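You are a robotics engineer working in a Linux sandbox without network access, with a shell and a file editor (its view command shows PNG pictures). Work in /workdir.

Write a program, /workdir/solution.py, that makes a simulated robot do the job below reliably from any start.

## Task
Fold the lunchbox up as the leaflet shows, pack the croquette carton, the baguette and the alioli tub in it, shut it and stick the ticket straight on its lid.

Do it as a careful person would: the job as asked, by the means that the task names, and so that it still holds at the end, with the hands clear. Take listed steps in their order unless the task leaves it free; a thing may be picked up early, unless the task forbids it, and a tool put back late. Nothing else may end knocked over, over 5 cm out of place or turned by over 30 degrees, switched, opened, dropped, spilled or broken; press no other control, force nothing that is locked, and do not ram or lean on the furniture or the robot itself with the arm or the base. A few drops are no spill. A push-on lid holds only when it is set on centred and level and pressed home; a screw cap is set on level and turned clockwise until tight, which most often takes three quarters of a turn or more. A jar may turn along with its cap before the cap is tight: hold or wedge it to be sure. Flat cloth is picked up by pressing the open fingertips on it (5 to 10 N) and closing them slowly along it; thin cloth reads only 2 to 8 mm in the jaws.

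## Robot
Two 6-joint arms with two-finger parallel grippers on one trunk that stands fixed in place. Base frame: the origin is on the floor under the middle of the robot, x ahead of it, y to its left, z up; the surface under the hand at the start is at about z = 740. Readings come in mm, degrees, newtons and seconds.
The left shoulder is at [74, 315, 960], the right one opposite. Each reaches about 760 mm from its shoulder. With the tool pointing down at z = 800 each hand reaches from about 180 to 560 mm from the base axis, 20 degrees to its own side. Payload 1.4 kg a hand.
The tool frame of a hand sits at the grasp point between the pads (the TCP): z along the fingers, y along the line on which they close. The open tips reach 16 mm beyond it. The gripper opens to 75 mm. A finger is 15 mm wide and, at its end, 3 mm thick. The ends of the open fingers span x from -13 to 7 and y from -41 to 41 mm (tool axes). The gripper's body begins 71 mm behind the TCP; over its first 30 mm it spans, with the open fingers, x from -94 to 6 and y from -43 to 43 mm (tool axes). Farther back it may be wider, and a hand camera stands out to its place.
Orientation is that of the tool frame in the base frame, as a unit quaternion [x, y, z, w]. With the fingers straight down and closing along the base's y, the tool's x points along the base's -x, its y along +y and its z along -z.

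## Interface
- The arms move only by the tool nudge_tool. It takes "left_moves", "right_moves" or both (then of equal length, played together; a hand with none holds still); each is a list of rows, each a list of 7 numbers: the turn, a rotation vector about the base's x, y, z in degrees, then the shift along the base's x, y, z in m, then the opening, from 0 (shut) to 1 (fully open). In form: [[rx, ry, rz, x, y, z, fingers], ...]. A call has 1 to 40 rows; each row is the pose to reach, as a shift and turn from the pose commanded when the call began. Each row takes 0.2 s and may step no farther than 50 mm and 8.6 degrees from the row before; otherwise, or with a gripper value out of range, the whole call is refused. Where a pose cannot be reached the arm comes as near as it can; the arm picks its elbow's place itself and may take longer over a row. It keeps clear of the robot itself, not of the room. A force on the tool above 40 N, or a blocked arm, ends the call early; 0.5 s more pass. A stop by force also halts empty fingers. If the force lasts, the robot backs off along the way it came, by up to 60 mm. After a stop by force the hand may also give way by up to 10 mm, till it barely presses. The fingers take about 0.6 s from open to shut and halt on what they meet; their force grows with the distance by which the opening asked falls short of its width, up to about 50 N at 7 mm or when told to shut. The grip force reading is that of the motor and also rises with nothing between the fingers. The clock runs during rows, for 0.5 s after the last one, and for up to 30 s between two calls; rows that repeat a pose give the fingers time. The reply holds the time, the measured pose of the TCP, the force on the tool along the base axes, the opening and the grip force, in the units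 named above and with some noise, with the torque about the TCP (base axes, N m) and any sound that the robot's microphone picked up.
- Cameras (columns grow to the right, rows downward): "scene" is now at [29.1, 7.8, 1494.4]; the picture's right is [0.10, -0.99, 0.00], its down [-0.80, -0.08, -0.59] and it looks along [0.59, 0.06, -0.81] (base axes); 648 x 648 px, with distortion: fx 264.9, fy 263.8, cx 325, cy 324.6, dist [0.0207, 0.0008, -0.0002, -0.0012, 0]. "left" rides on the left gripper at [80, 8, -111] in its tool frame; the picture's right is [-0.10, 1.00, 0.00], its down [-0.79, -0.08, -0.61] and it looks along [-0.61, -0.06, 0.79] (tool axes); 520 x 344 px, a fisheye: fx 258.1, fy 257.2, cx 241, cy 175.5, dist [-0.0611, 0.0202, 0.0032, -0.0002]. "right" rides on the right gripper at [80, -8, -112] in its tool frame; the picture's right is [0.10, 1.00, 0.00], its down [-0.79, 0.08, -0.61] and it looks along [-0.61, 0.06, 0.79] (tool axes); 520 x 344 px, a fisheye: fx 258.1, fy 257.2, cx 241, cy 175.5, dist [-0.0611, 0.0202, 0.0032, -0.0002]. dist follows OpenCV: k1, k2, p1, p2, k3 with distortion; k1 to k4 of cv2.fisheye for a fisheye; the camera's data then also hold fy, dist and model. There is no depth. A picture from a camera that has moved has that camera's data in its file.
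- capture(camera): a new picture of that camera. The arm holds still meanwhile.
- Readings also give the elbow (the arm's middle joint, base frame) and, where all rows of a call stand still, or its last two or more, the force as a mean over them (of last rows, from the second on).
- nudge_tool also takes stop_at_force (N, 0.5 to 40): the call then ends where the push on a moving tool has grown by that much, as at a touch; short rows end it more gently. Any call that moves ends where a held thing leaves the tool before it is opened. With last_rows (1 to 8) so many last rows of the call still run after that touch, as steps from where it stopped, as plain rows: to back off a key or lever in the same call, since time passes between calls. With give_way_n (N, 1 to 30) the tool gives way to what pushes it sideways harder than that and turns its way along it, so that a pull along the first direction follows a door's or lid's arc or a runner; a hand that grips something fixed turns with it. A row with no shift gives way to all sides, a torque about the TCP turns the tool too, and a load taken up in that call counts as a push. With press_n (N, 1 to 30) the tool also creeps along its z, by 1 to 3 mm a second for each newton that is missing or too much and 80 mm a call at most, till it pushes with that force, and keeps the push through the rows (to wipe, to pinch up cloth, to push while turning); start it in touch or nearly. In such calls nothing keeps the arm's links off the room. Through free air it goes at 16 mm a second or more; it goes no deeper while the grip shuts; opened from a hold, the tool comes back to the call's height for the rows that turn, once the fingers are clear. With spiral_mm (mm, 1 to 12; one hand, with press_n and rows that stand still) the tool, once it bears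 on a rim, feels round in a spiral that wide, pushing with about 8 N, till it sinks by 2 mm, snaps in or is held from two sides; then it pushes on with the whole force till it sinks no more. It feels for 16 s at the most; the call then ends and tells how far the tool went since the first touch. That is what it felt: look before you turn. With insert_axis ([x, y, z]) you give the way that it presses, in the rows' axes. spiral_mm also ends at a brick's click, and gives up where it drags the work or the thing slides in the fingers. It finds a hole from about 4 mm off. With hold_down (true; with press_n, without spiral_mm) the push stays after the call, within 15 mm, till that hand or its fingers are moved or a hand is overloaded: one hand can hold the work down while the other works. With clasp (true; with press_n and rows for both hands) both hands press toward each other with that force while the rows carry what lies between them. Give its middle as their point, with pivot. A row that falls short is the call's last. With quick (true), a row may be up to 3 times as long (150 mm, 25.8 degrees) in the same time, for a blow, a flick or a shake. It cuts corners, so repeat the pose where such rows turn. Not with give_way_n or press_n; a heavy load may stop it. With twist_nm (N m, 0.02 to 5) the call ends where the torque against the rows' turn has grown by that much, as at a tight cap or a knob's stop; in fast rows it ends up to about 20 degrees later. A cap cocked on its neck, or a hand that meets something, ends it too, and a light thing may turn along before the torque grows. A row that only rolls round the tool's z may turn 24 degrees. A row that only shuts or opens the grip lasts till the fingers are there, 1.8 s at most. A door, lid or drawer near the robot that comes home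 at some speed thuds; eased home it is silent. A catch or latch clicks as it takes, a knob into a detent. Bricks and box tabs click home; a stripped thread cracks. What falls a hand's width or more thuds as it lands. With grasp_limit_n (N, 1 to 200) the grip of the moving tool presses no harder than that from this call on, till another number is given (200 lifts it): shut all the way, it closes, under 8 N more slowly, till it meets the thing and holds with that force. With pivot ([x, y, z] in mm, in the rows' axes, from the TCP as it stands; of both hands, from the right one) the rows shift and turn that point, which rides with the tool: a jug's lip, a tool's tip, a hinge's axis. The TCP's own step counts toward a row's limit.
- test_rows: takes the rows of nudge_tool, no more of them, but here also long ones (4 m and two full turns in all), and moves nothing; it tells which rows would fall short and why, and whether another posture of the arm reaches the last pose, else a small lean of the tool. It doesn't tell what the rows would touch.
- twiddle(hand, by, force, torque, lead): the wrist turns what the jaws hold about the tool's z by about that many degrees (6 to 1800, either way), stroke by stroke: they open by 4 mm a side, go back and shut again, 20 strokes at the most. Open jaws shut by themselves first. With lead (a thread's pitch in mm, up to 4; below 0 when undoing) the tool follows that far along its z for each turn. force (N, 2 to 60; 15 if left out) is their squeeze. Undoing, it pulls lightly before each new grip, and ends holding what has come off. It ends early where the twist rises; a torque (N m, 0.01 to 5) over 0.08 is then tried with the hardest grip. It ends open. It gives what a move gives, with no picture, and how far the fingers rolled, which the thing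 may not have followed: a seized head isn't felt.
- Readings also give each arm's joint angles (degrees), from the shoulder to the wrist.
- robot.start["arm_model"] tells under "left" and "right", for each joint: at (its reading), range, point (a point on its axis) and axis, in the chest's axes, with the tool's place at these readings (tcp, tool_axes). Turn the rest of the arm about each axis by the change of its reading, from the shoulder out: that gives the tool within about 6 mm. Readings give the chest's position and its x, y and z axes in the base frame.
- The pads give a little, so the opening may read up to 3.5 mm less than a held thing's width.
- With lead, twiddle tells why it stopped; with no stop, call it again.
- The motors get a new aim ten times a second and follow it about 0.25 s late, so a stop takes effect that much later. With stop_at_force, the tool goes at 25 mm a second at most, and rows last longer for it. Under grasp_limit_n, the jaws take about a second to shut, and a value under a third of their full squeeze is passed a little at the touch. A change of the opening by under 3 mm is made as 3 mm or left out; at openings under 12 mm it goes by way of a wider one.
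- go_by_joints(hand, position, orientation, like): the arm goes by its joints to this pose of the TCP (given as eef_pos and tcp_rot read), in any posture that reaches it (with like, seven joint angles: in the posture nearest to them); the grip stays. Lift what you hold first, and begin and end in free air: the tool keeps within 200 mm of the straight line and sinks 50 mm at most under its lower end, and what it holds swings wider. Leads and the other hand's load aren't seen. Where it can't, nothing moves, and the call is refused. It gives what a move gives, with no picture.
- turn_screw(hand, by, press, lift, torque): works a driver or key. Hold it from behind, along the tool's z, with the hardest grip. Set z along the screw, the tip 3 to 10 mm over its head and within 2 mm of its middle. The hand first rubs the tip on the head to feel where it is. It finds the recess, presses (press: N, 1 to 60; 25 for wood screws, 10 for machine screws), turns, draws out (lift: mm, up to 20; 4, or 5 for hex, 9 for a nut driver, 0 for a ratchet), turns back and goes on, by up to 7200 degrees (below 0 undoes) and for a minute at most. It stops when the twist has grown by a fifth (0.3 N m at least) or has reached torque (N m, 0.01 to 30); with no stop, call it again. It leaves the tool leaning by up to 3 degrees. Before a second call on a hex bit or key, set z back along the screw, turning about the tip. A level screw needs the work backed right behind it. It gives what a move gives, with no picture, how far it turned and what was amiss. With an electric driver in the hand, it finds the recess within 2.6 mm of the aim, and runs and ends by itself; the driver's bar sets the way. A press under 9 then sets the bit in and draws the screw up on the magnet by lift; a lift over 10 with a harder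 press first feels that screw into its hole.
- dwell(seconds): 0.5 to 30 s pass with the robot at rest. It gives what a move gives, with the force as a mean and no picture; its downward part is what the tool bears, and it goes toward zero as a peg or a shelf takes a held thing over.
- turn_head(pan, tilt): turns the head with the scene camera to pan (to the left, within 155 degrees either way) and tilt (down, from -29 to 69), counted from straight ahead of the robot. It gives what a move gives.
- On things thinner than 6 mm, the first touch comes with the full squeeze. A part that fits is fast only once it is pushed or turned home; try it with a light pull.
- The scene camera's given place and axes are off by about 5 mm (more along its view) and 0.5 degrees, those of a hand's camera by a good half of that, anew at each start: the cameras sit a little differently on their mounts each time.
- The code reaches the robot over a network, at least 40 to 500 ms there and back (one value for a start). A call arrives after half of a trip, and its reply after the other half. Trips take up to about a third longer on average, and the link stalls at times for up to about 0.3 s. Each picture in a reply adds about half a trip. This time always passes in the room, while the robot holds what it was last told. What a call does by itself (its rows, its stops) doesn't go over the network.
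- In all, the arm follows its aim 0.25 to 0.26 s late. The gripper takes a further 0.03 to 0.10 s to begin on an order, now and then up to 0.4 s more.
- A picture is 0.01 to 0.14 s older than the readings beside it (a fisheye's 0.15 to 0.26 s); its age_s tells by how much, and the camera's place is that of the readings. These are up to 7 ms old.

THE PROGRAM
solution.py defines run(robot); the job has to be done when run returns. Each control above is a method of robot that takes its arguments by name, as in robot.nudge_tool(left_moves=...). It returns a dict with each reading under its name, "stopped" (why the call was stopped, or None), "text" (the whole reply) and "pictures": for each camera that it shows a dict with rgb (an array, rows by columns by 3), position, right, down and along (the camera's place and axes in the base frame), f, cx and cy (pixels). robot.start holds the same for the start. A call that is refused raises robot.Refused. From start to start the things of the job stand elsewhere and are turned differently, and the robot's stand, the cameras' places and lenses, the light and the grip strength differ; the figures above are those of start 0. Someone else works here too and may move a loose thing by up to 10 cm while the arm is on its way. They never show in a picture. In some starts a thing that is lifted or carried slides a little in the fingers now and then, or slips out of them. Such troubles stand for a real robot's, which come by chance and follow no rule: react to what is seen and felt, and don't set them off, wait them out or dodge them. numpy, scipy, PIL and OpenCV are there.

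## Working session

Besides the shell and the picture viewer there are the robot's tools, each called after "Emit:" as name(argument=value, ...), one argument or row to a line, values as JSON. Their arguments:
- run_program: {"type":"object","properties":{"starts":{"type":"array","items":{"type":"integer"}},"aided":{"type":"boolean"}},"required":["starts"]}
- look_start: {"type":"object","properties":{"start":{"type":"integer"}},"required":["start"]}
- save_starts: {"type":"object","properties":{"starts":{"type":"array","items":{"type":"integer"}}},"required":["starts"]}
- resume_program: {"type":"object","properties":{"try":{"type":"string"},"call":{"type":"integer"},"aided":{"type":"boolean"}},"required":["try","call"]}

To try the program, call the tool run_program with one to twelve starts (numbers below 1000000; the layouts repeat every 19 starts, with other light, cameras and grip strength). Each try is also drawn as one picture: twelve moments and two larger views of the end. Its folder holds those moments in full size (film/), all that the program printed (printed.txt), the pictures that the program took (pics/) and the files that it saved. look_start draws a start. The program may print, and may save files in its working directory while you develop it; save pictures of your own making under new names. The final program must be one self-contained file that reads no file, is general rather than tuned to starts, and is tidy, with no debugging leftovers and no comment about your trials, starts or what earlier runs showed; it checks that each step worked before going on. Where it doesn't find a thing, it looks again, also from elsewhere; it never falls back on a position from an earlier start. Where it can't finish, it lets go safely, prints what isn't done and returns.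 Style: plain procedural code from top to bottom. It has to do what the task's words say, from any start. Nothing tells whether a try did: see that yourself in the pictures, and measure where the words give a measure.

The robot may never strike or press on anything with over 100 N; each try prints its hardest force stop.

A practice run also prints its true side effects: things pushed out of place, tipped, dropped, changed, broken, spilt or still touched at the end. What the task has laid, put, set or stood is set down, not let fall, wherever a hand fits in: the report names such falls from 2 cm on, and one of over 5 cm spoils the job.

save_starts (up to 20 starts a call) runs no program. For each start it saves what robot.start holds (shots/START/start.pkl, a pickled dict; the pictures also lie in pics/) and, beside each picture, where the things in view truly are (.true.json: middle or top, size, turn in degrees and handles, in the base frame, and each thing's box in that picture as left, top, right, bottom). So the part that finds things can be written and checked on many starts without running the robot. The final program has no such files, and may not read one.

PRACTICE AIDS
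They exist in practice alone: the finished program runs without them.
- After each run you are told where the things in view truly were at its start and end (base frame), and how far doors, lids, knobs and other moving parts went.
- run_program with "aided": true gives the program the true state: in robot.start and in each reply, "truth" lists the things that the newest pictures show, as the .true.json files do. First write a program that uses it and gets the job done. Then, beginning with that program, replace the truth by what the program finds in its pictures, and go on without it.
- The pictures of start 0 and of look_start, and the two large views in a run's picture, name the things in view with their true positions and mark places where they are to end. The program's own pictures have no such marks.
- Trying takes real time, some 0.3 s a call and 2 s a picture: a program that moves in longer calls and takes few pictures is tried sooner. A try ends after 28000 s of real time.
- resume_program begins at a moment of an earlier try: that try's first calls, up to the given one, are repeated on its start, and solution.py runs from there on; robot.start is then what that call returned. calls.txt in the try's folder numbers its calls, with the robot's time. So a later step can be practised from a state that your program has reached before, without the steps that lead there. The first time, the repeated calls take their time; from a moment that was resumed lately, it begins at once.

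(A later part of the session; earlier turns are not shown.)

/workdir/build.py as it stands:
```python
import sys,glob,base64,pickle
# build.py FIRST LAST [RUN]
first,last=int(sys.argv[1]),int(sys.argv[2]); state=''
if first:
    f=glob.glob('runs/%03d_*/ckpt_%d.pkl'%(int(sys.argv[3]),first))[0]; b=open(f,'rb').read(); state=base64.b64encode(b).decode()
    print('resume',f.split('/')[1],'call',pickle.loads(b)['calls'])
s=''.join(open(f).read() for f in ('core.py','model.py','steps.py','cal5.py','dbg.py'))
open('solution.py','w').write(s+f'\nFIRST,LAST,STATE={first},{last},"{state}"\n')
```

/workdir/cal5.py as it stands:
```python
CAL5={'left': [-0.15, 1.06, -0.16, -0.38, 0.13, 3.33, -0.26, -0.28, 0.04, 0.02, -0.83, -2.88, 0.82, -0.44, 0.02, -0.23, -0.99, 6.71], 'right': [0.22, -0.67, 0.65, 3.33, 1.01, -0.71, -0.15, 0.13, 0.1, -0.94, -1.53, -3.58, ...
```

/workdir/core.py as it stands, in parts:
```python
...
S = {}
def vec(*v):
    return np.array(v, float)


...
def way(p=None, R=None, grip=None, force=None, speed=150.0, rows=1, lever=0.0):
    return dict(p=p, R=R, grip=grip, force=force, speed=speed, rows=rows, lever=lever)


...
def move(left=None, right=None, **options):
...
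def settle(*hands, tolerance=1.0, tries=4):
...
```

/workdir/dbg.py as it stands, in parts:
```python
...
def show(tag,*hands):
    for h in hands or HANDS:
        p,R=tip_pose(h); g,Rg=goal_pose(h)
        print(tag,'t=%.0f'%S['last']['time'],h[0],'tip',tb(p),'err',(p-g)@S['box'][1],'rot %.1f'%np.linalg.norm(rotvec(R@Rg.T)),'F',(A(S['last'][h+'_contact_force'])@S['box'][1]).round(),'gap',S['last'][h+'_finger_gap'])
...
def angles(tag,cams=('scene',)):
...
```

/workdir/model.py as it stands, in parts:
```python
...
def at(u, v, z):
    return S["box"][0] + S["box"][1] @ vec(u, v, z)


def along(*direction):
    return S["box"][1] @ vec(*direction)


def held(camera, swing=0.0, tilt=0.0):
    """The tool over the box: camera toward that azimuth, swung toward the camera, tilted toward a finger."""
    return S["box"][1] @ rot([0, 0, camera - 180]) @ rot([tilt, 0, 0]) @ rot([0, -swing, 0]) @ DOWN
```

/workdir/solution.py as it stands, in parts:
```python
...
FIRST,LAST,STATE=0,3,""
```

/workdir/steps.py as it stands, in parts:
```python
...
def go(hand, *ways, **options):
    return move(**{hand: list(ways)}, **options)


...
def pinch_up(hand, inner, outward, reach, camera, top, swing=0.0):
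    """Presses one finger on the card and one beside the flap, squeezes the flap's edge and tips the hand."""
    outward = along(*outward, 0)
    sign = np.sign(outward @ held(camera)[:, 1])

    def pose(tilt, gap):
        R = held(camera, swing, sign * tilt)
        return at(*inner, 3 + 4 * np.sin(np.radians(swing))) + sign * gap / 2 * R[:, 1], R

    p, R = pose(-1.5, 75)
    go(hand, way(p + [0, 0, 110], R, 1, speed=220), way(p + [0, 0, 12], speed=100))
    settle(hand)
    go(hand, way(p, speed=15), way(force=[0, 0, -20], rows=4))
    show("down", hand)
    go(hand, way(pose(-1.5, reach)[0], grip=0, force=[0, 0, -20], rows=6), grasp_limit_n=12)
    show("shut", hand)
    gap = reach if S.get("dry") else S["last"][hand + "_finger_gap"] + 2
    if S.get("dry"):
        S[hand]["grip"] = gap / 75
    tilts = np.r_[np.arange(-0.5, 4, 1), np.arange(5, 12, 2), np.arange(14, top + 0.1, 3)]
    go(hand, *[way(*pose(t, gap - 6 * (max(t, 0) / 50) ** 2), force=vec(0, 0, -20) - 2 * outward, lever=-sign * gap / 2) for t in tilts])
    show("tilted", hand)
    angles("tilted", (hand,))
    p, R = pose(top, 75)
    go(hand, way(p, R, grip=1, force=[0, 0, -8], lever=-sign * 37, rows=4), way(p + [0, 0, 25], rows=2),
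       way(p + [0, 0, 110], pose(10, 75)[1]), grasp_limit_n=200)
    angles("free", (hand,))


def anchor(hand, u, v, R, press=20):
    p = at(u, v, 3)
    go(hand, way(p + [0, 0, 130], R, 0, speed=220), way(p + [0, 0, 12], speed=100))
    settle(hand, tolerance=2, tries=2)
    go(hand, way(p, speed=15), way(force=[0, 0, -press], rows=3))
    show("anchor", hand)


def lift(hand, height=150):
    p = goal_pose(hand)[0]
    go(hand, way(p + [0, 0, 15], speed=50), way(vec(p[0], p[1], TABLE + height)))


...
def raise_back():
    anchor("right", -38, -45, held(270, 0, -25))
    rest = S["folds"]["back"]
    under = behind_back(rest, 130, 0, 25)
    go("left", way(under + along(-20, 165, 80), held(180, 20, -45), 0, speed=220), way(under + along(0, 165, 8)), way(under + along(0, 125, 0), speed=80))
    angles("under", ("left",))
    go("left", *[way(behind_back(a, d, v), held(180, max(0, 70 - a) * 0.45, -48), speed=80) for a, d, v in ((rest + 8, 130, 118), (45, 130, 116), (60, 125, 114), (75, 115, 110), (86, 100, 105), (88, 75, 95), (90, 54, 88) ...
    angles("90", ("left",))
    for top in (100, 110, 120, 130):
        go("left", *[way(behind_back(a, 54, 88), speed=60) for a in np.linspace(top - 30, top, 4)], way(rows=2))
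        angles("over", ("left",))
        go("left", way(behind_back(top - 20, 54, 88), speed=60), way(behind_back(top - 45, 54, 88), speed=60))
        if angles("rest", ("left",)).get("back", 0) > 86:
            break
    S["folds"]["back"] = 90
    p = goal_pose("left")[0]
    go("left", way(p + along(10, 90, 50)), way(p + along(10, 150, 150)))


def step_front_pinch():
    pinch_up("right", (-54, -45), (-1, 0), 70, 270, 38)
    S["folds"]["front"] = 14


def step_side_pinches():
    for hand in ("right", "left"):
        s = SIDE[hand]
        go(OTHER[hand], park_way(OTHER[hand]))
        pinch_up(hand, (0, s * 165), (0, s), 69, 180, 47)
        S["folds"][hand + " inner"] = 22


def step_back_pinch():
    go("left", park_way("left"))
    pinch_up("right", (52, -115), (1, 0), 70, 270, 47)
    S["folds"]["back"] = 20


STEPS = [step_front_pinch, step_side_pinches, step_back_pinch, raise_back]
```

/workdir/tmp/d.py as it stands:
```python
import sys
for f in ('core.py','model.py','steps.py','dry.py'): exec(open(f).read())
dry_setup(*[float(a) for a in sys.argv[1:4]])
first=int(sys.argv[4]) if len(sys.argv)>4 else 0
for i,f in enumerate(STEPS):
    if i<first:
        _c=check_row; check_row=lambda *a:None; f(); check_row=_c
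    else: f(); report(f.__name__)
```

View /workdir/tmp/a.png

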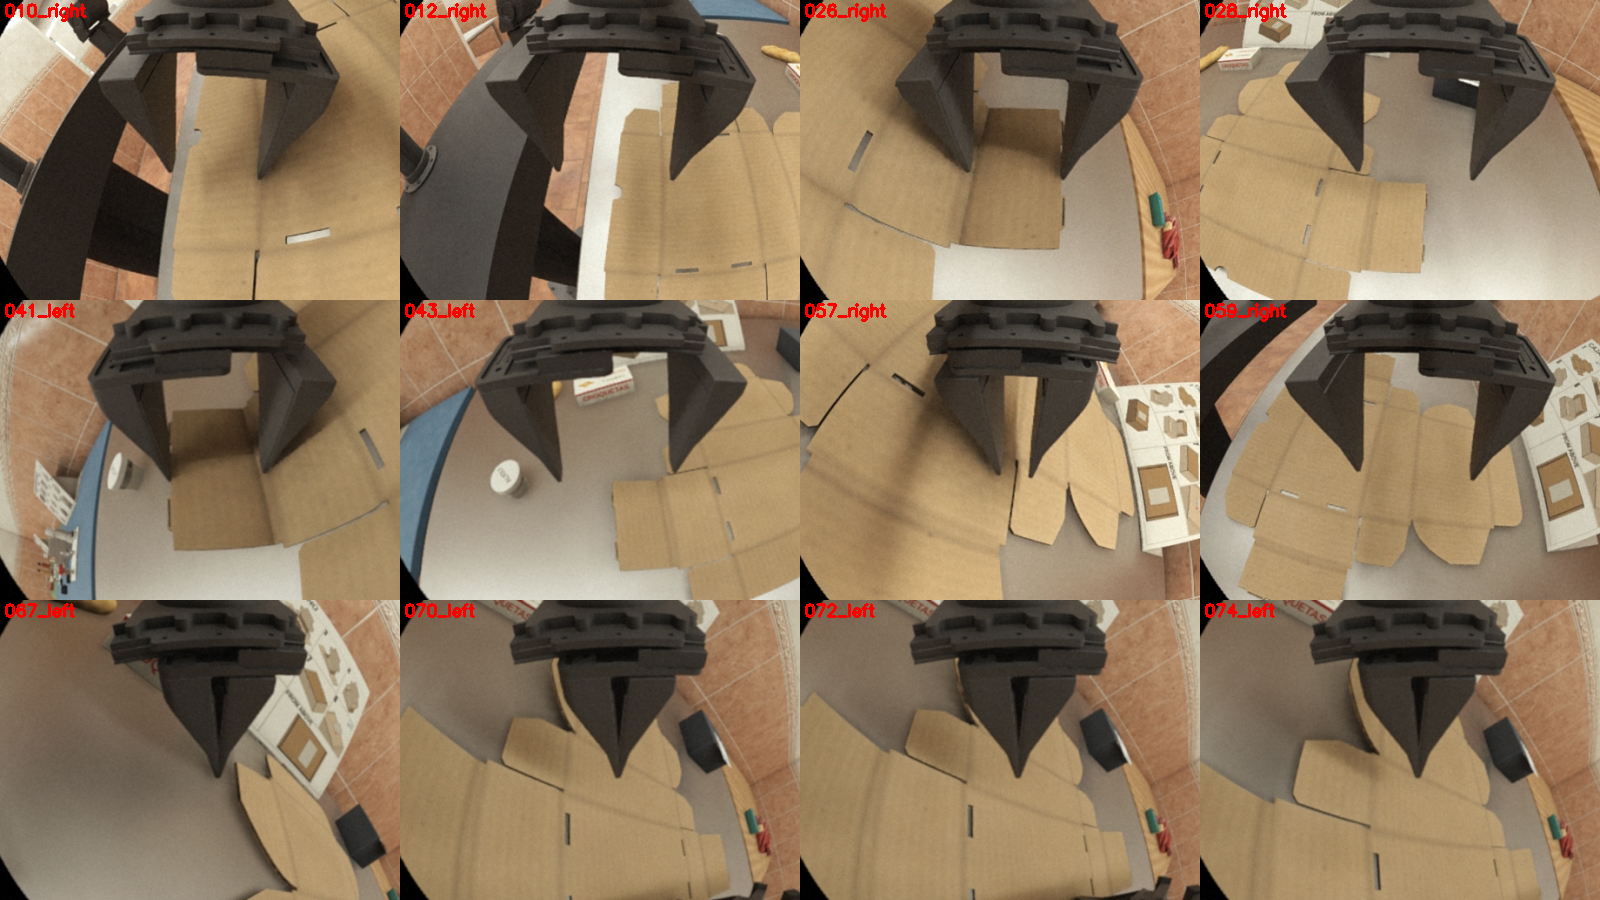

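```bash
cd /workdir && python3 - <<'E'
s=open('steps.py').read()
a=s.index("    tilts = np.r_"); b=s.index("    p, R = pose(top, 75)")
s=s[:a]+'''    for tilts, squeeze in (([-0.5, 0.5, 1.5, 2.5, 3.5, 5, 7, 9, 12], 12), ([15, 18, 21], 9), ([24, 27, 30], 7), ([33, 36, 39], 5), ([42, 45, 48], 4)):
        if tilts[-1] <= top:
            go(hand, *[way(*pose(t, gap - 3 * (max(t, 0) / 50) ** 2), force=vec(0, 0, -22) - 3 * outward, lever=-sign * gap / 2 * (1 - t / 60)) for t in tilts], grasp_limit_n=squeeze)
            show("tilted", hand)
            angles("tilted %.1f" % S["last"][hand + "_grasp_force"], (hand,))
'''+s[b:]
s=s.replace('(-1, 0), 70, 270, 38)','(-1, 0), 70, 270, 39)').replace('69, 180, 47)','69, 180, 48)').replace('70, 270, 47)','70, 270, 48)')
s=s.replace('''way(p + along(10, 90, 50)), way(p + along(10, 150, 150)))''','''way(p + along(10, 90, 50)), way(p + along(-10, 150, 120), held(180, 15, -25)))''')
s=s.replace('''    rest = S["folds"]["back"]
''','''    rest = S["folds"]["back"]
    if rest < 10:
        return
''')
open('steps.py','w').write(s)
E
python3 build.py 2 3 14
```

```text
resume 014_start5 call 35
```

Emit:
resume_program(
  try="014_start5",
  call=35,
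  aided=true,
)

```text
start 5: the program ran to its end; ended at 89 s after 26 calls; force stops 0; side effects: menu box is still touched; picture: runs/015_start5/film.png
truly, at the start (base frame, mm): lunchbox middle [352.0, 15.0, 741.0], turned -94.0 degrees; croquette carton middle [649.0, 225.0, 756.0], turned -86.0 degrees; lunchbox inside top [356.0, 14.0, 743.0], turned -94.0 degrees; baguette middle [661.0, 354.0, 755.0], turned 151.0 degrees; alioli tub middle [465.0, 390.0, 762.0], turned 42.0 degrees; ticket middle [598.0, -298.0, 815.0], turned -98.0 degrees; lunchbox left inner wall middle [365.0, 218.0, 741.0], turned to 0.0 degrees (shut 90.0, open 0.0); lunchbox right front ear middle [252.0, -107.0, 741.0], turned to -0.0 degrees (shut 90.0, open 0.0); lunchbox left wall top middle [363.0, 184.0, 741.0], turned to 0.0 degrees (shut 90.0, open 0.0); lunchbox left outer wall middle [361.0, 149.0, 741.0], turned to 0.0 degrees (shut 90.0, open 0.0); lunchbox front wall middle [260.0, 21.0, 741.0], turned to 0.0 degrees (shut 90.0, open 0.0); lunchbox right outer wall middle [343.0, -120.0, 741.0], turned to 0.0 degrees (shut 90.0, open 0.0); lunchbox right wall top middle [341.0, -155.0, 741.0], turned to 0.0 degrees (shut 90.0, open 0.0); lunchbox left back ear middle [452.0, 136.0, 741.0], turned to 0.0 degrees (shut 90.0, open 0.0); lunchbox left front ear middle [269.0, 148.0, 741.0], turned to -0.0 degrees (shut 90.0, open 0.0); lunchbox right inner wall middle [339.0, -189.0, 741.0], turned to 0.0 degrees (shut 90.0, open 0.0)
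truly, at the end (base frame, mm): lunchbox middle [361.0, 7.0, 741.0], turned -93.0 degrees; croquette carton middle [649.0, 225.0, 756.0], turned -86.0 degrees; lunchbox inside top [365.0, 7.0, 743.0], turned -93.0 degrees; baguette middle [661.0, 354.0, 755.0], turned 151.0 degrees; alioli tub middle [465.0, 390.0, 762.0], turned 42.0 degrees; ticket middle [598.0, -298.0, 815.0], turned -98.0 degrees; lunchbox front wall middle [270.0, 12.0, 748.0], turned to 12.2 degrees (shut 90.0, open 0.0); lunchbox right front ear middle [263.0, -115.0, 748.0], turned to 0.0 degrees (shut 90.0, open 0.0); lunchbox right outer wall middle [354.0, -128.0, 741.0], turned to -0.0 degrees (shut 90.0, open 0.0); lunchbox right wall top middle [352.0, -162.0, 742.0], turned to 0.4 degrees (shut 90.0, open 0.0); lunchbox back wall middle [454.0, 2.0, 742.0], turned to 0.3 degrees (shut 90.0, open 0.0); lunchbox right back ear middle [446.0, -125.0, 742.0], turned to -0.0 degrees (shut 90.0, open 0.0); lunchbox right inner wall middle [350.0, -195.0, 753.0], turned to 20.7 degrees (shut 90.0, open 0.0); lunchbox left front ear middle [278.0, 140.0, 748.0], turned to 0.0 degrees (shut 90.0, open 0.0); lunchbox left outer wall middle [369.0, 142.0, 742.0], turned to 0.0 degrees (shut 90.0, open 0.0); lunchbox left wall top middle [371.0, 177.0, 742.0], turned to 1.1 degrees (shut 90.0, open 0.0)
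truly, parts that move: lunchbox left inner wall turns from 90 (shut) to 0 (open) degrees: 0 at the start, 0 to 50.7 on the way, 21 at the end; lunchbox right front ear turns from 90 (shut) to 0 (open) degrees: -0 at the start, -0 to -0 on the way, 0 at the end; lunchbox left wall top turns from 90 (shut) to 0 (open) degrees: 0 at the start, 0 to 2.6 on the way, 1.1 at the end; lunchbox left outer wall turns from 90 (shut) to 0 (open) degrees: 0 at the start, -0.1 to 0.2 on the way, 0 at the end; lunchbox front wall turns from 90 (shut) to 0 (open) degrees: 0 at the start, 0 to 12.2 on the way, 12.2 at the end; lunchbox right outer wall turns from 90 (shut) to 0 (open) degrees: 0 at the start, -0.1 to 0.1 on the way, -0 at the end; lunchbox right wall top turns from 90 (shut) to 0 (open) degrees: 0 at the start, 0 to 2.8 on the way, 0.4 at the end; lunchbox left back ear turns from 90 (shut) to 0 (open) degrees: 0 at the start, 0 to 0.1 on the way, 0.1 at the end
===== 2 step_back_pinch call 35
  ## at #36 [360.2   7.   -3.4]  front=12 LI=21 LT=1 RI=21
down t=69 r tip [  85.8 -115.2   -0.9] err [-3.6 -0.2 -2.9] rot 0.8 F [ 3.  0. 22.] gap 74.7
shut t=71 r tip [  83.6 -114.8   -1.2] err [-3.4  0.2 -3.3] rot 1.2 F [ 3.  0. 24.] gap 71.1
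tilted t=73 r tip [  79.1 -115.6    6.4] err [-8.6 -0.6 -4.2] rot 2.5 F [ 5.  0. 19.] gap 70.2
  ## tilted 8.6 #46 [360.3   7.   -3.5]  back=13 front=12 RBE=11 RI=21
tilted t=75 r tip [  65.3 -115.6    6.5] err [-20.6  -0.6  -9.5] rot 4.4 F [ 2.  2. 19.] gap 41.7
  ## tilted 0.0 #48 [360.7   7.3  -3.2]  front=12 lid=-1 RI=21
tilted t=77 r tip [  47.9 -117.5    0.2] err [-35.3  -2.5 -20.8] rot 7.7 F [ 0.  3. 18.] gap 0.0
  ## tilted 0.4 #50 [362.4   6.8  -3.1]  front=12 lid=-1 RI=21
tilted t=79 r tip [  45.  -118.8   -2.7] err [-34.6  -3.8 -28.1] rot 8.9 F [-1.  1. 21.] gap 0.0
  ## tilted 0.4 #52 [362.4   6.8  -3.1]  front=12 lid=-1 RI=21
tilted t=80 r tip [  45.  -118.3   -3. ] err [-30.5  -3.3 -32.1] rot 9.2 F [-1.  1. 20.] gap 0.0
  ## tilted 0.3 #54 [362.4   6.8  -3.1]  front=12 lid=-1 RI=21
  ## free #56 [361.2   7.3  -3.3]  front=12 LI=21 RI=21
===== 3 raise_back call 56
  ## at #57 [361.2   7.3  -3.3]  front=12 LI=21 RI=21
anchor t=89 r tip [-44.1 -47.2  -0.5] err [-6.1 -2.2 -3.5] rot 1.2 F [-1. -0. 24.] gap 0.0
  ## at #61 [361.2   7.2  -3.3]  front=12 LT=1 RI=21
```

```bash
cd /workdir
cat >> steps.py <<'E'


def test_seesaw():
    go("left", way(at(120, 330, 130), held(90, 20, 0), 1))
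    anchor("right", -112, -20, held(270, 0, 0), 8)
    angles("pressed", ("left", "scene"))
    print([(n, t["centre"]) for n, t in S["T"].items() if "wing" in n or "tuck" in n or n == "lunchbox"])
    lift("right")
    angles("free", ("left", "scene"))
    anchor("right", 0, -215, held(180, 0, 0), 8)
    angles("pressed", ("left", "scene"))
    lift("right")


STEPS[2] = test_seesaw
E
python3 build.py 2 2 14
```

```text
resume 014_start5 call 35
```

Emit:
resume_program(
  try="014_start5",
  call=35,
  aided=true,
)

```text
start 5: the program ran to its end; ended at 82 s after 18 calls; force stops 0; side effects: none; picture: runs/016_start5/film.png
truly, at the start (base frame, mm): lunchbox middle [352.0, 15.0, 741.0], turned -94.0 degrees; croquette carton middle [649.0, 225.0, 756.0], turned -86.0 degrees; lunchbox inside top [356.0, 14.0, 743.0], turned -94.0 degrees; baguette middle [661.0, 354.0, 755.0], turned 151.0 degrees; alioli tub middle [465.0, 390.0, 762.0], turned 42.0 degrees; ticket middle [598.0, -298.0, 815.0], turned -98.0 degrees; lunchbox left inner wall middle [365.0, 218.0, 741.0], turned to 0.0 degrees (shut 90.0, open 0.0); lunchbox right front ear middle [252.0, -107.0, 741.0], turned to -0.0 degrees (shut 90.0, open 0.0); lunchbox left wall top middle [363.0, 184.0, 741.0], turned to 0.0 degrees (shut 90.0, open 0.0); lunchbox left outer wall middle [361.0, 149.0, 741.0], turned to 0.0 degrees (shut 90.0, open 0.0); lunchbox front wall middle [260.0, 21.0, 741.0], turned to 0.0 degrees (shut 90.0, open 0.0); lunchbox right outer wall middle [343.0, -120.0, 741.0], turned to 0.0 degrees (shut 90.0, open 0.0); lunchbox right wall top middle [341.0, -155.0, 741.0], turned to 0.0 degrees (shut 90.0, open 0.0); lunchbox left back ear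 middle [452.0, 136.0, 741.0], turned to 0.0 degrees (shut 90.0, open 0.0); lunchbox left front ear middle [269.0, 148.0, 741.0], turned to -0.0 degrees (shut 90.0, open 0.0); lunchbox right inner wall middle [339.0, -189.0, 741.0], turned to 0.0 degrees (shut 90.0, open 0.0)
truly, at the end (base frame, mm): lunchbox middle [361.0, 7.0, 742.0], turned -93.0 degrees; croquette carton middle [649.0, 225.0, 756.0], turned -86.0 degrees; lunchbox inside top [364.0, 7.0, 743.0], turned -93.0 degrees; baguette middle [661.0, 354.0, 755.0], turned 151.0 degrees; alioli tub middle [465.0, 390.0, 762.0], turned 42.0 degrees; ticket middle [598.0, -298.0, 815.0], turned -98.0 degrees; lunchbox right inner wall middle [349.0, -196.0, 749.0], turned to 14.9 degrees (shut 90.0, open 0.0); lunchbox right wall top middle [351.0, -162.0, 742.0], turned to -1.3 degrees (shut 90.0, open 0.0); lunchbox right outer wall middle [353.0, -128.0, 742.0], turned to 0.1 degrees (shut 90.0, open 0.0); lunchbox right front ear middle [262.0, -115.0, 747.0], turned to 0.0 degrees (shut 90.0, open 0.0); lunchbox right back ear middle [445.0, -125.0, 742.0], turned to -0.0 degrees (shut 90.0, open 0.0); lunchbox left inner wall middle [372.0, 209.0, 754.0], turned to 21.0 degrees (shut 90.0, open 0.0); lunchbox left wall top middle [370.0, 177.0, 742.0], turned to 1.2 degrees (shut 90.0, open 0.0); lunchbox left back ear middle [459.0, 129.0, 742.0], turned to 0.3 degrees (shut 90.0, open 0.0); lunchbox right lid wing middle [539.0, -119.0, 742.0], turned to 0.0 degrees (shut 90.0, open 0.0); lunchbox left lid wing middle [552.0, 112.0, 742.0], turned to 0.2 degrees (shut 90.0, open 0.0)
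truly, parts that move: lunchbox left inner wall turns from 90 (shut) to 0 (open) degrees: 0 at the start, 0 to 21 on the way, 21 at the end; lunchbox right front ear turns from 90 (shut) to 0 (open) degrees: -0 at the start, -0 to -0 on the way, 0 at the end; lunchbox left wall top turns from 90 (shut) to 0 (open) degrees: 0 at the start, 0 to 1.2 on the way, 1.2 at the end; lunchbox left outer wall turns from 90 (shut) to 0 (open) degrees: 0 at the start, 0 to 0.2 on the way, 0.2 at the end; lunchbox front wall turns from 90 (shut) to 0 (open) degrees: 0 at the start, 0 to 12.2 on the way, 10.2 at the end; lunchbox right outer wall turns from 90 (shut) to 0 (open) degrees: 0 at the start, -1.3 to 0.1 on the way, 0.1 at the end; lunchbox right wall top turns from 90 (shut) to 0 (open) degrees: 0 at the start, -4.9 to 0.4 on the way, -1.3 at the end; lunchbox left back ear turns from 90 (shut) to 0 (open) degrees: 0 at the start, 0 to 0.3 on the way, 0.3 at the end
===== 2 test_seesaw call 35
  ## at #36 [360.2   7.   -3.4]  front=12 LI=21 LT=1 RI=21
anchor t=70 r tip [-114.4  -21.3    2.2] err [-2.4 -1.3 -0.8] rot 0.4 F [-1. -0. 11.] gap 0.0
  ## pressed #43 [360.    7.   -3.4] tilt 6 front=6 LI=21 LT=1 RI=21
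[('lunchbox', [360.0, 7.0, 748.0])]
  ## free #46 [360.2   7.   -3.4]  front=10 LI=21 LT=1 RI=21
anchor t=80 r tip [   0.1 -215.3    4. ] err [ 0.1 -0.3  0.9] rot 0.3 F [-1. -0. 13.] gap 0.0
  ## pressed #51 [360.7   7.3  -3.2]  front=10 LI=21 LT=1 RI=6 RO=-1 RT=-5
  ## at #53 [360.7   7.   -3.5]  LI=21 LT=1 RI=15 RT=-1
```

```bash
cd /workdir && python3 - <<'E'
s=open('steps.py').read()
s=s[:s.index('def test_seesaw')]
s+='''def finger(p, R, direction, gap=75.0):
    """Where the tool has to be for the finger on that side to be at p."""
    return p - np.sign(R[:, 1] @ direction) * gap / 2 * R[:, 1]


def before_front(angle, distance, offset=1.5):
    S["folds"]["front"] = angle
    a = np.radians(angle)
    return at(-61.5 - distance * np.cos(a) - offset * np.sin(a), -75, 1.5 + distance * np.sin(a) - offset * np.cos(a))


def raise_front():
    anchor("left", 20, 78, held(90, 15, 0))
    R = held(270, 15, -22)
    out = along(-1, 0, 0)
    put = lambda p, **k: way(finger(p, R, out), R, **k)
    go("right", put(at(-118, -75, 110), grip=1, speed=220), put(at(-130, -75, 14)))
    settle("right")
    go("right", put(at(-129, -75, 4), speed=20), put(at(-119, -75, 3), speed=30))
    show("under", "right")
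    angles("under", ("right",))
    go("right", *[put(before_front(a, 61, 0) + 14 * R[:, 2], speed=50) for a in (20, 30, 40, 50)])
    show("50", "right")
    angles("50", ("right",))
    low = 50
    for top in (70, 90, 105, 120, 135, 150, 165):
        go("right", *[put(before_front(a, 48), speed=60) for a in np.linspace(low, top, 6)], way(rows=2))
        now = angles("over %d" % top, ("right",)).get("front", 0)
        low = top - 35 - 0.2 * top
        go("right", *[put(before_front(a, 48), speed=60) for a in np.linspace(top, low, 6)])
        now = angles("rest", ("right",)).get("front", 0)
    lift("right")
    angles("rest", ("right",))


STEPS[2] = raise_front
'''
open('steps.py','w').write(s)
E
python3 - <<'E'
s=open('/workdir/tmp/d.py').read()
s=s.replace("for i,f in enumerate(STEPS):","for i,f in enumerate(STEPS[:int(sys.argv[5])+1 if len(sys.argv)>5 else 99]):")
open('/workdir/tmp/d.py','w').write(s)
E
python3 tmp/d.py 360 7 -3.4 2 2; python3 build.py 2 2 14
```

```text
== raise_front t=124 l:[ 22  24  92  29  77 -59]..[ 33  39 105  64  99  13] r:[ -2 -14 114  -4  90 -47]..[ 61  26 142  63 103  -8]
     right front 0 finger [-79. -71.  24.]
     both HANDS -8 rail rail
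     right PLATE -14 rail [-95. -75.  28.]
resume 014_start5 call 35
```

```bash
cd /workdir && python3 - <<'E'
s=open('steps.py').read()
s=s.replace('held(90, 15, 0))','held(90, 22, 0))').replace('held(270, 15, -22)','held(270, 18, -20)')
s=s.replace('''    return move(**{hand: list(ways)}, **options)''','''    if not move(**{hand: list(ways)}, **options):
        show("FAILED", hand)
        angles("failed", (hand, "scene"))
        raise RuntimeError("move failed")''')
open('steps.py','w').write(s)
E
python3 tmp/d.py 360 7 -3.4 2 2; python3 build.py 2 2 14
```

```text
== raise_front t=124 l:[ 22  21  92  24  70 -61]..[ 30  37 109  63  98  13] r:[ -2 -14 114  -7  89 -48]..[ 59  25 144  63  98  -8]
     right front 0 finger [-79. -71.  23.]
     right PLATE -12 rail [-95. -75.  27.]
resume 014_start5 call 35
```

Emit:
resume_program(
  try="014_start5",
  call=35,
  aided=true,
)

```text
start 5: the program crashed; ended at 70 s after 8 calls; force stops 0; side effects: menu box is still touched; picture: runs/017_start5/film.png
truly, at the start (base frame, mm): lunchbox middle [352.0, 15.0, 741.0], turned -94.0 degrees; croquette carton middle [649.0, 225.0, 756.0], turned -86.0 degrees; lunchbox inside top [356.0, 14.0, 743.0], turned -94.0 degrees; baguette middle [661.0, 354.0, 755.0], turned 151.0 degrees; alioli tub middle [465.0, 390.0, 762.0], turned 42.0 degrees; ticket middle [598.0, -298.0, 815.0], turned -98.0 degrees; lunchbox left inner wall middle [365.0, 218.0, 741.0], turned to 0.0 degrees (shut 90.0, open 0.0); lunchbox right front ear middle [252.0, -107.0, 741.0], turned to -0.0 degrees (shut 90.0, open 0.0); lunchbox left wall top middle [363.0, 184.0, 741.0], turned to 0.0 degrees (shut 90.0, open 0.0); lunchbox left outer wall middle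 [361.0, 149.0, 741.0], turned to 0.0 degrees (shut 90.0, open 0.0); lunchbox front wall middle [260.0, 21.0, 741.0], turned to 0.0 degrees (shut 90.0, open 0.0); lunchbox right outer wall middle [343.0, -120.0, 741.0], turned to 0.0 degrees (shut 90.0, open 0.0); lunchbox right wall top middle [341.0, -155.0, 741.0], turned to 0.0 degrees (shut 90.0, open 0.0); lunchbox left back ear middle [452.0, 136.0, 741.0], turned to 0.0 degrees (shut 90.0, open 0.0); lunchbox left front ear middle [269.0, 148.0, 741.0], turned to -0.0 degrees (shut 90.0, open 0.0); lunchbox right inner wall middle [339.0, -189.0, 741.0], turned to 0.0 degrees (shut 90.0, open 0.0)
truly, at the end (base frame, mm): lunchbox middle [360.0, 7.0, 741.0], turned -93.0 degrees; croquette carton middle [649.0, 225.0, 756.0], turned -86.0 degrees; lunchbox inside top [364.0, 7.0, 743.0], turned -93.0 degrees; baguette middle [661.0, 354.0, 755.0], turned 151.0 degrees; alioli tub middle [465.0, 390.0, 762.0], turned 42.0 degrees; ticket middle [598.0, -298.0, 815.0], turned -98.0 degrees; lunchbox left outer wall middle [368.0, 142.0, 742.0], turned to 0.2 degrees (shut 90.0, open 0.0); lunchbox right front ear middle [262.0, -115.0, 748.0], turned to 0.0 degrees (shut 90.0, open 0.0); lunchbox left wall top middle [370.0, 177.0, 742.0], turned to 1.2 degrees (shut 90.0, open 0.0); lunchbox left back ear middle [459.0, 129.0, 742.0], turned to 0.1 degrees (shut 90.0, open 0.0); lunchbox front wall middle [268.0, 12.0, 748.0], turned to 12.2 degrees (shut 90.0, open 0.0); lunchbox left front ear middle [277.0, 140.0, 748.0], turned to 0.0 degrees (shut 90.0, open 0.0); lunchbox left inner wall middle [372.0, 208.0, 754.0], turned to 21.0 degrees (shut 90.0, open 0.0); lunchbox back wall middle [453.0, 1.0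, 741.0], turned to -0.0 degrees (shut 90.0, open 0.0); lunchbox right outer wall middle [352.0, -128.0, 742.0], turned to 0.0 degrees (shut 90.0, open 0.0); lunchbox right wall top middle [350.0, -163.0, 742.0], turned to 0.4 degrees (shut 90.0, open 0.0)
truly, parts that move: lunchbox left inner wall turns from 90 (shut) to 0 (open) degrees: 0 at the start, 0 to 21 on the way, 21 at the end; lunchbox right front ear turns from 90 (shut) to 0 (open) degrees: -0 at the start, -0 to -0 on the way, 0 at the end; lunchbox left wall top turns from 90 (shut) to 0 (open) degrees: 0 at the start, 0 to 1.2 on the way, 1.2 at the end; lunchbox left outer wall turns from 90 (shut) to 0 (open) degrees: 0 at the start, 0 to 0.2 on the way, 0.2 at the end; lunchbox front wall turns from 90 (shut) to 0 (open) degrees: 0 at the start, 0 to 12.2 on the way, 12.2 at the end; lunchbox right outer wall turns from 90 (shut) to 0 (open) degrees: 0 at the start, 0 to 0 on the way, 0 at the end; lunchbox right wall top turns from 90 (shut) to 0 (open) degrees: 0 at the start, 0 to 0.4 on the way, 0.4 at the end; lunchbox left back ear turns from 90 (shut) to 0 (open) degrees: 0 at the start, 0 to 0.1 on the way, 0.1 at the end
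===== 2 raise_front call 35
  ## at #36 [360.2   7.   -3.4]  front=12 LI=21 LT=1 RI=21
anchor t=66 l tip [11.6 82.7  2.8] err [-8.4  4.7 -0.2] rot 1.7 F [-1. -0. 25.] gap 0.0
   >> 70.2 right hand out of reach, approached as far as the arm can: row 17 (row 17: the arm would meet the robot's body; short by 11.0 mm and 0.0 degrees)
FAILED t=70 r tip [-96.2 -86.9  56. ] err [0. 0. 0.] rot 0.0 F [ 0. -1.  2.] gap 75.0
  ## failed #43 [360.2   7.   -3.4]  front=12 LI=21 LT=1
Traceback (most recent call last):
  File "solution.py", line 480, in run
    STEPS[i]()
    ~~~~~~~~^^
  File "solution.py", line 408, in raise_front
    go("right", put(at(-118, -75, 110), grip=1, speed=220), put(at(-130, -75, 14)))
    ~~^^^^^^^^^^^^^^^^^^^^^^^^^^^^^^^^^^^^^^^^^^^^^^^^^^^^^^^^^^^^^^^^^^^^^^^^^^^^^
  File "solution.py", line 293, in go
    raise RuntimeError("move failed")
RuntimeError: move failed
```

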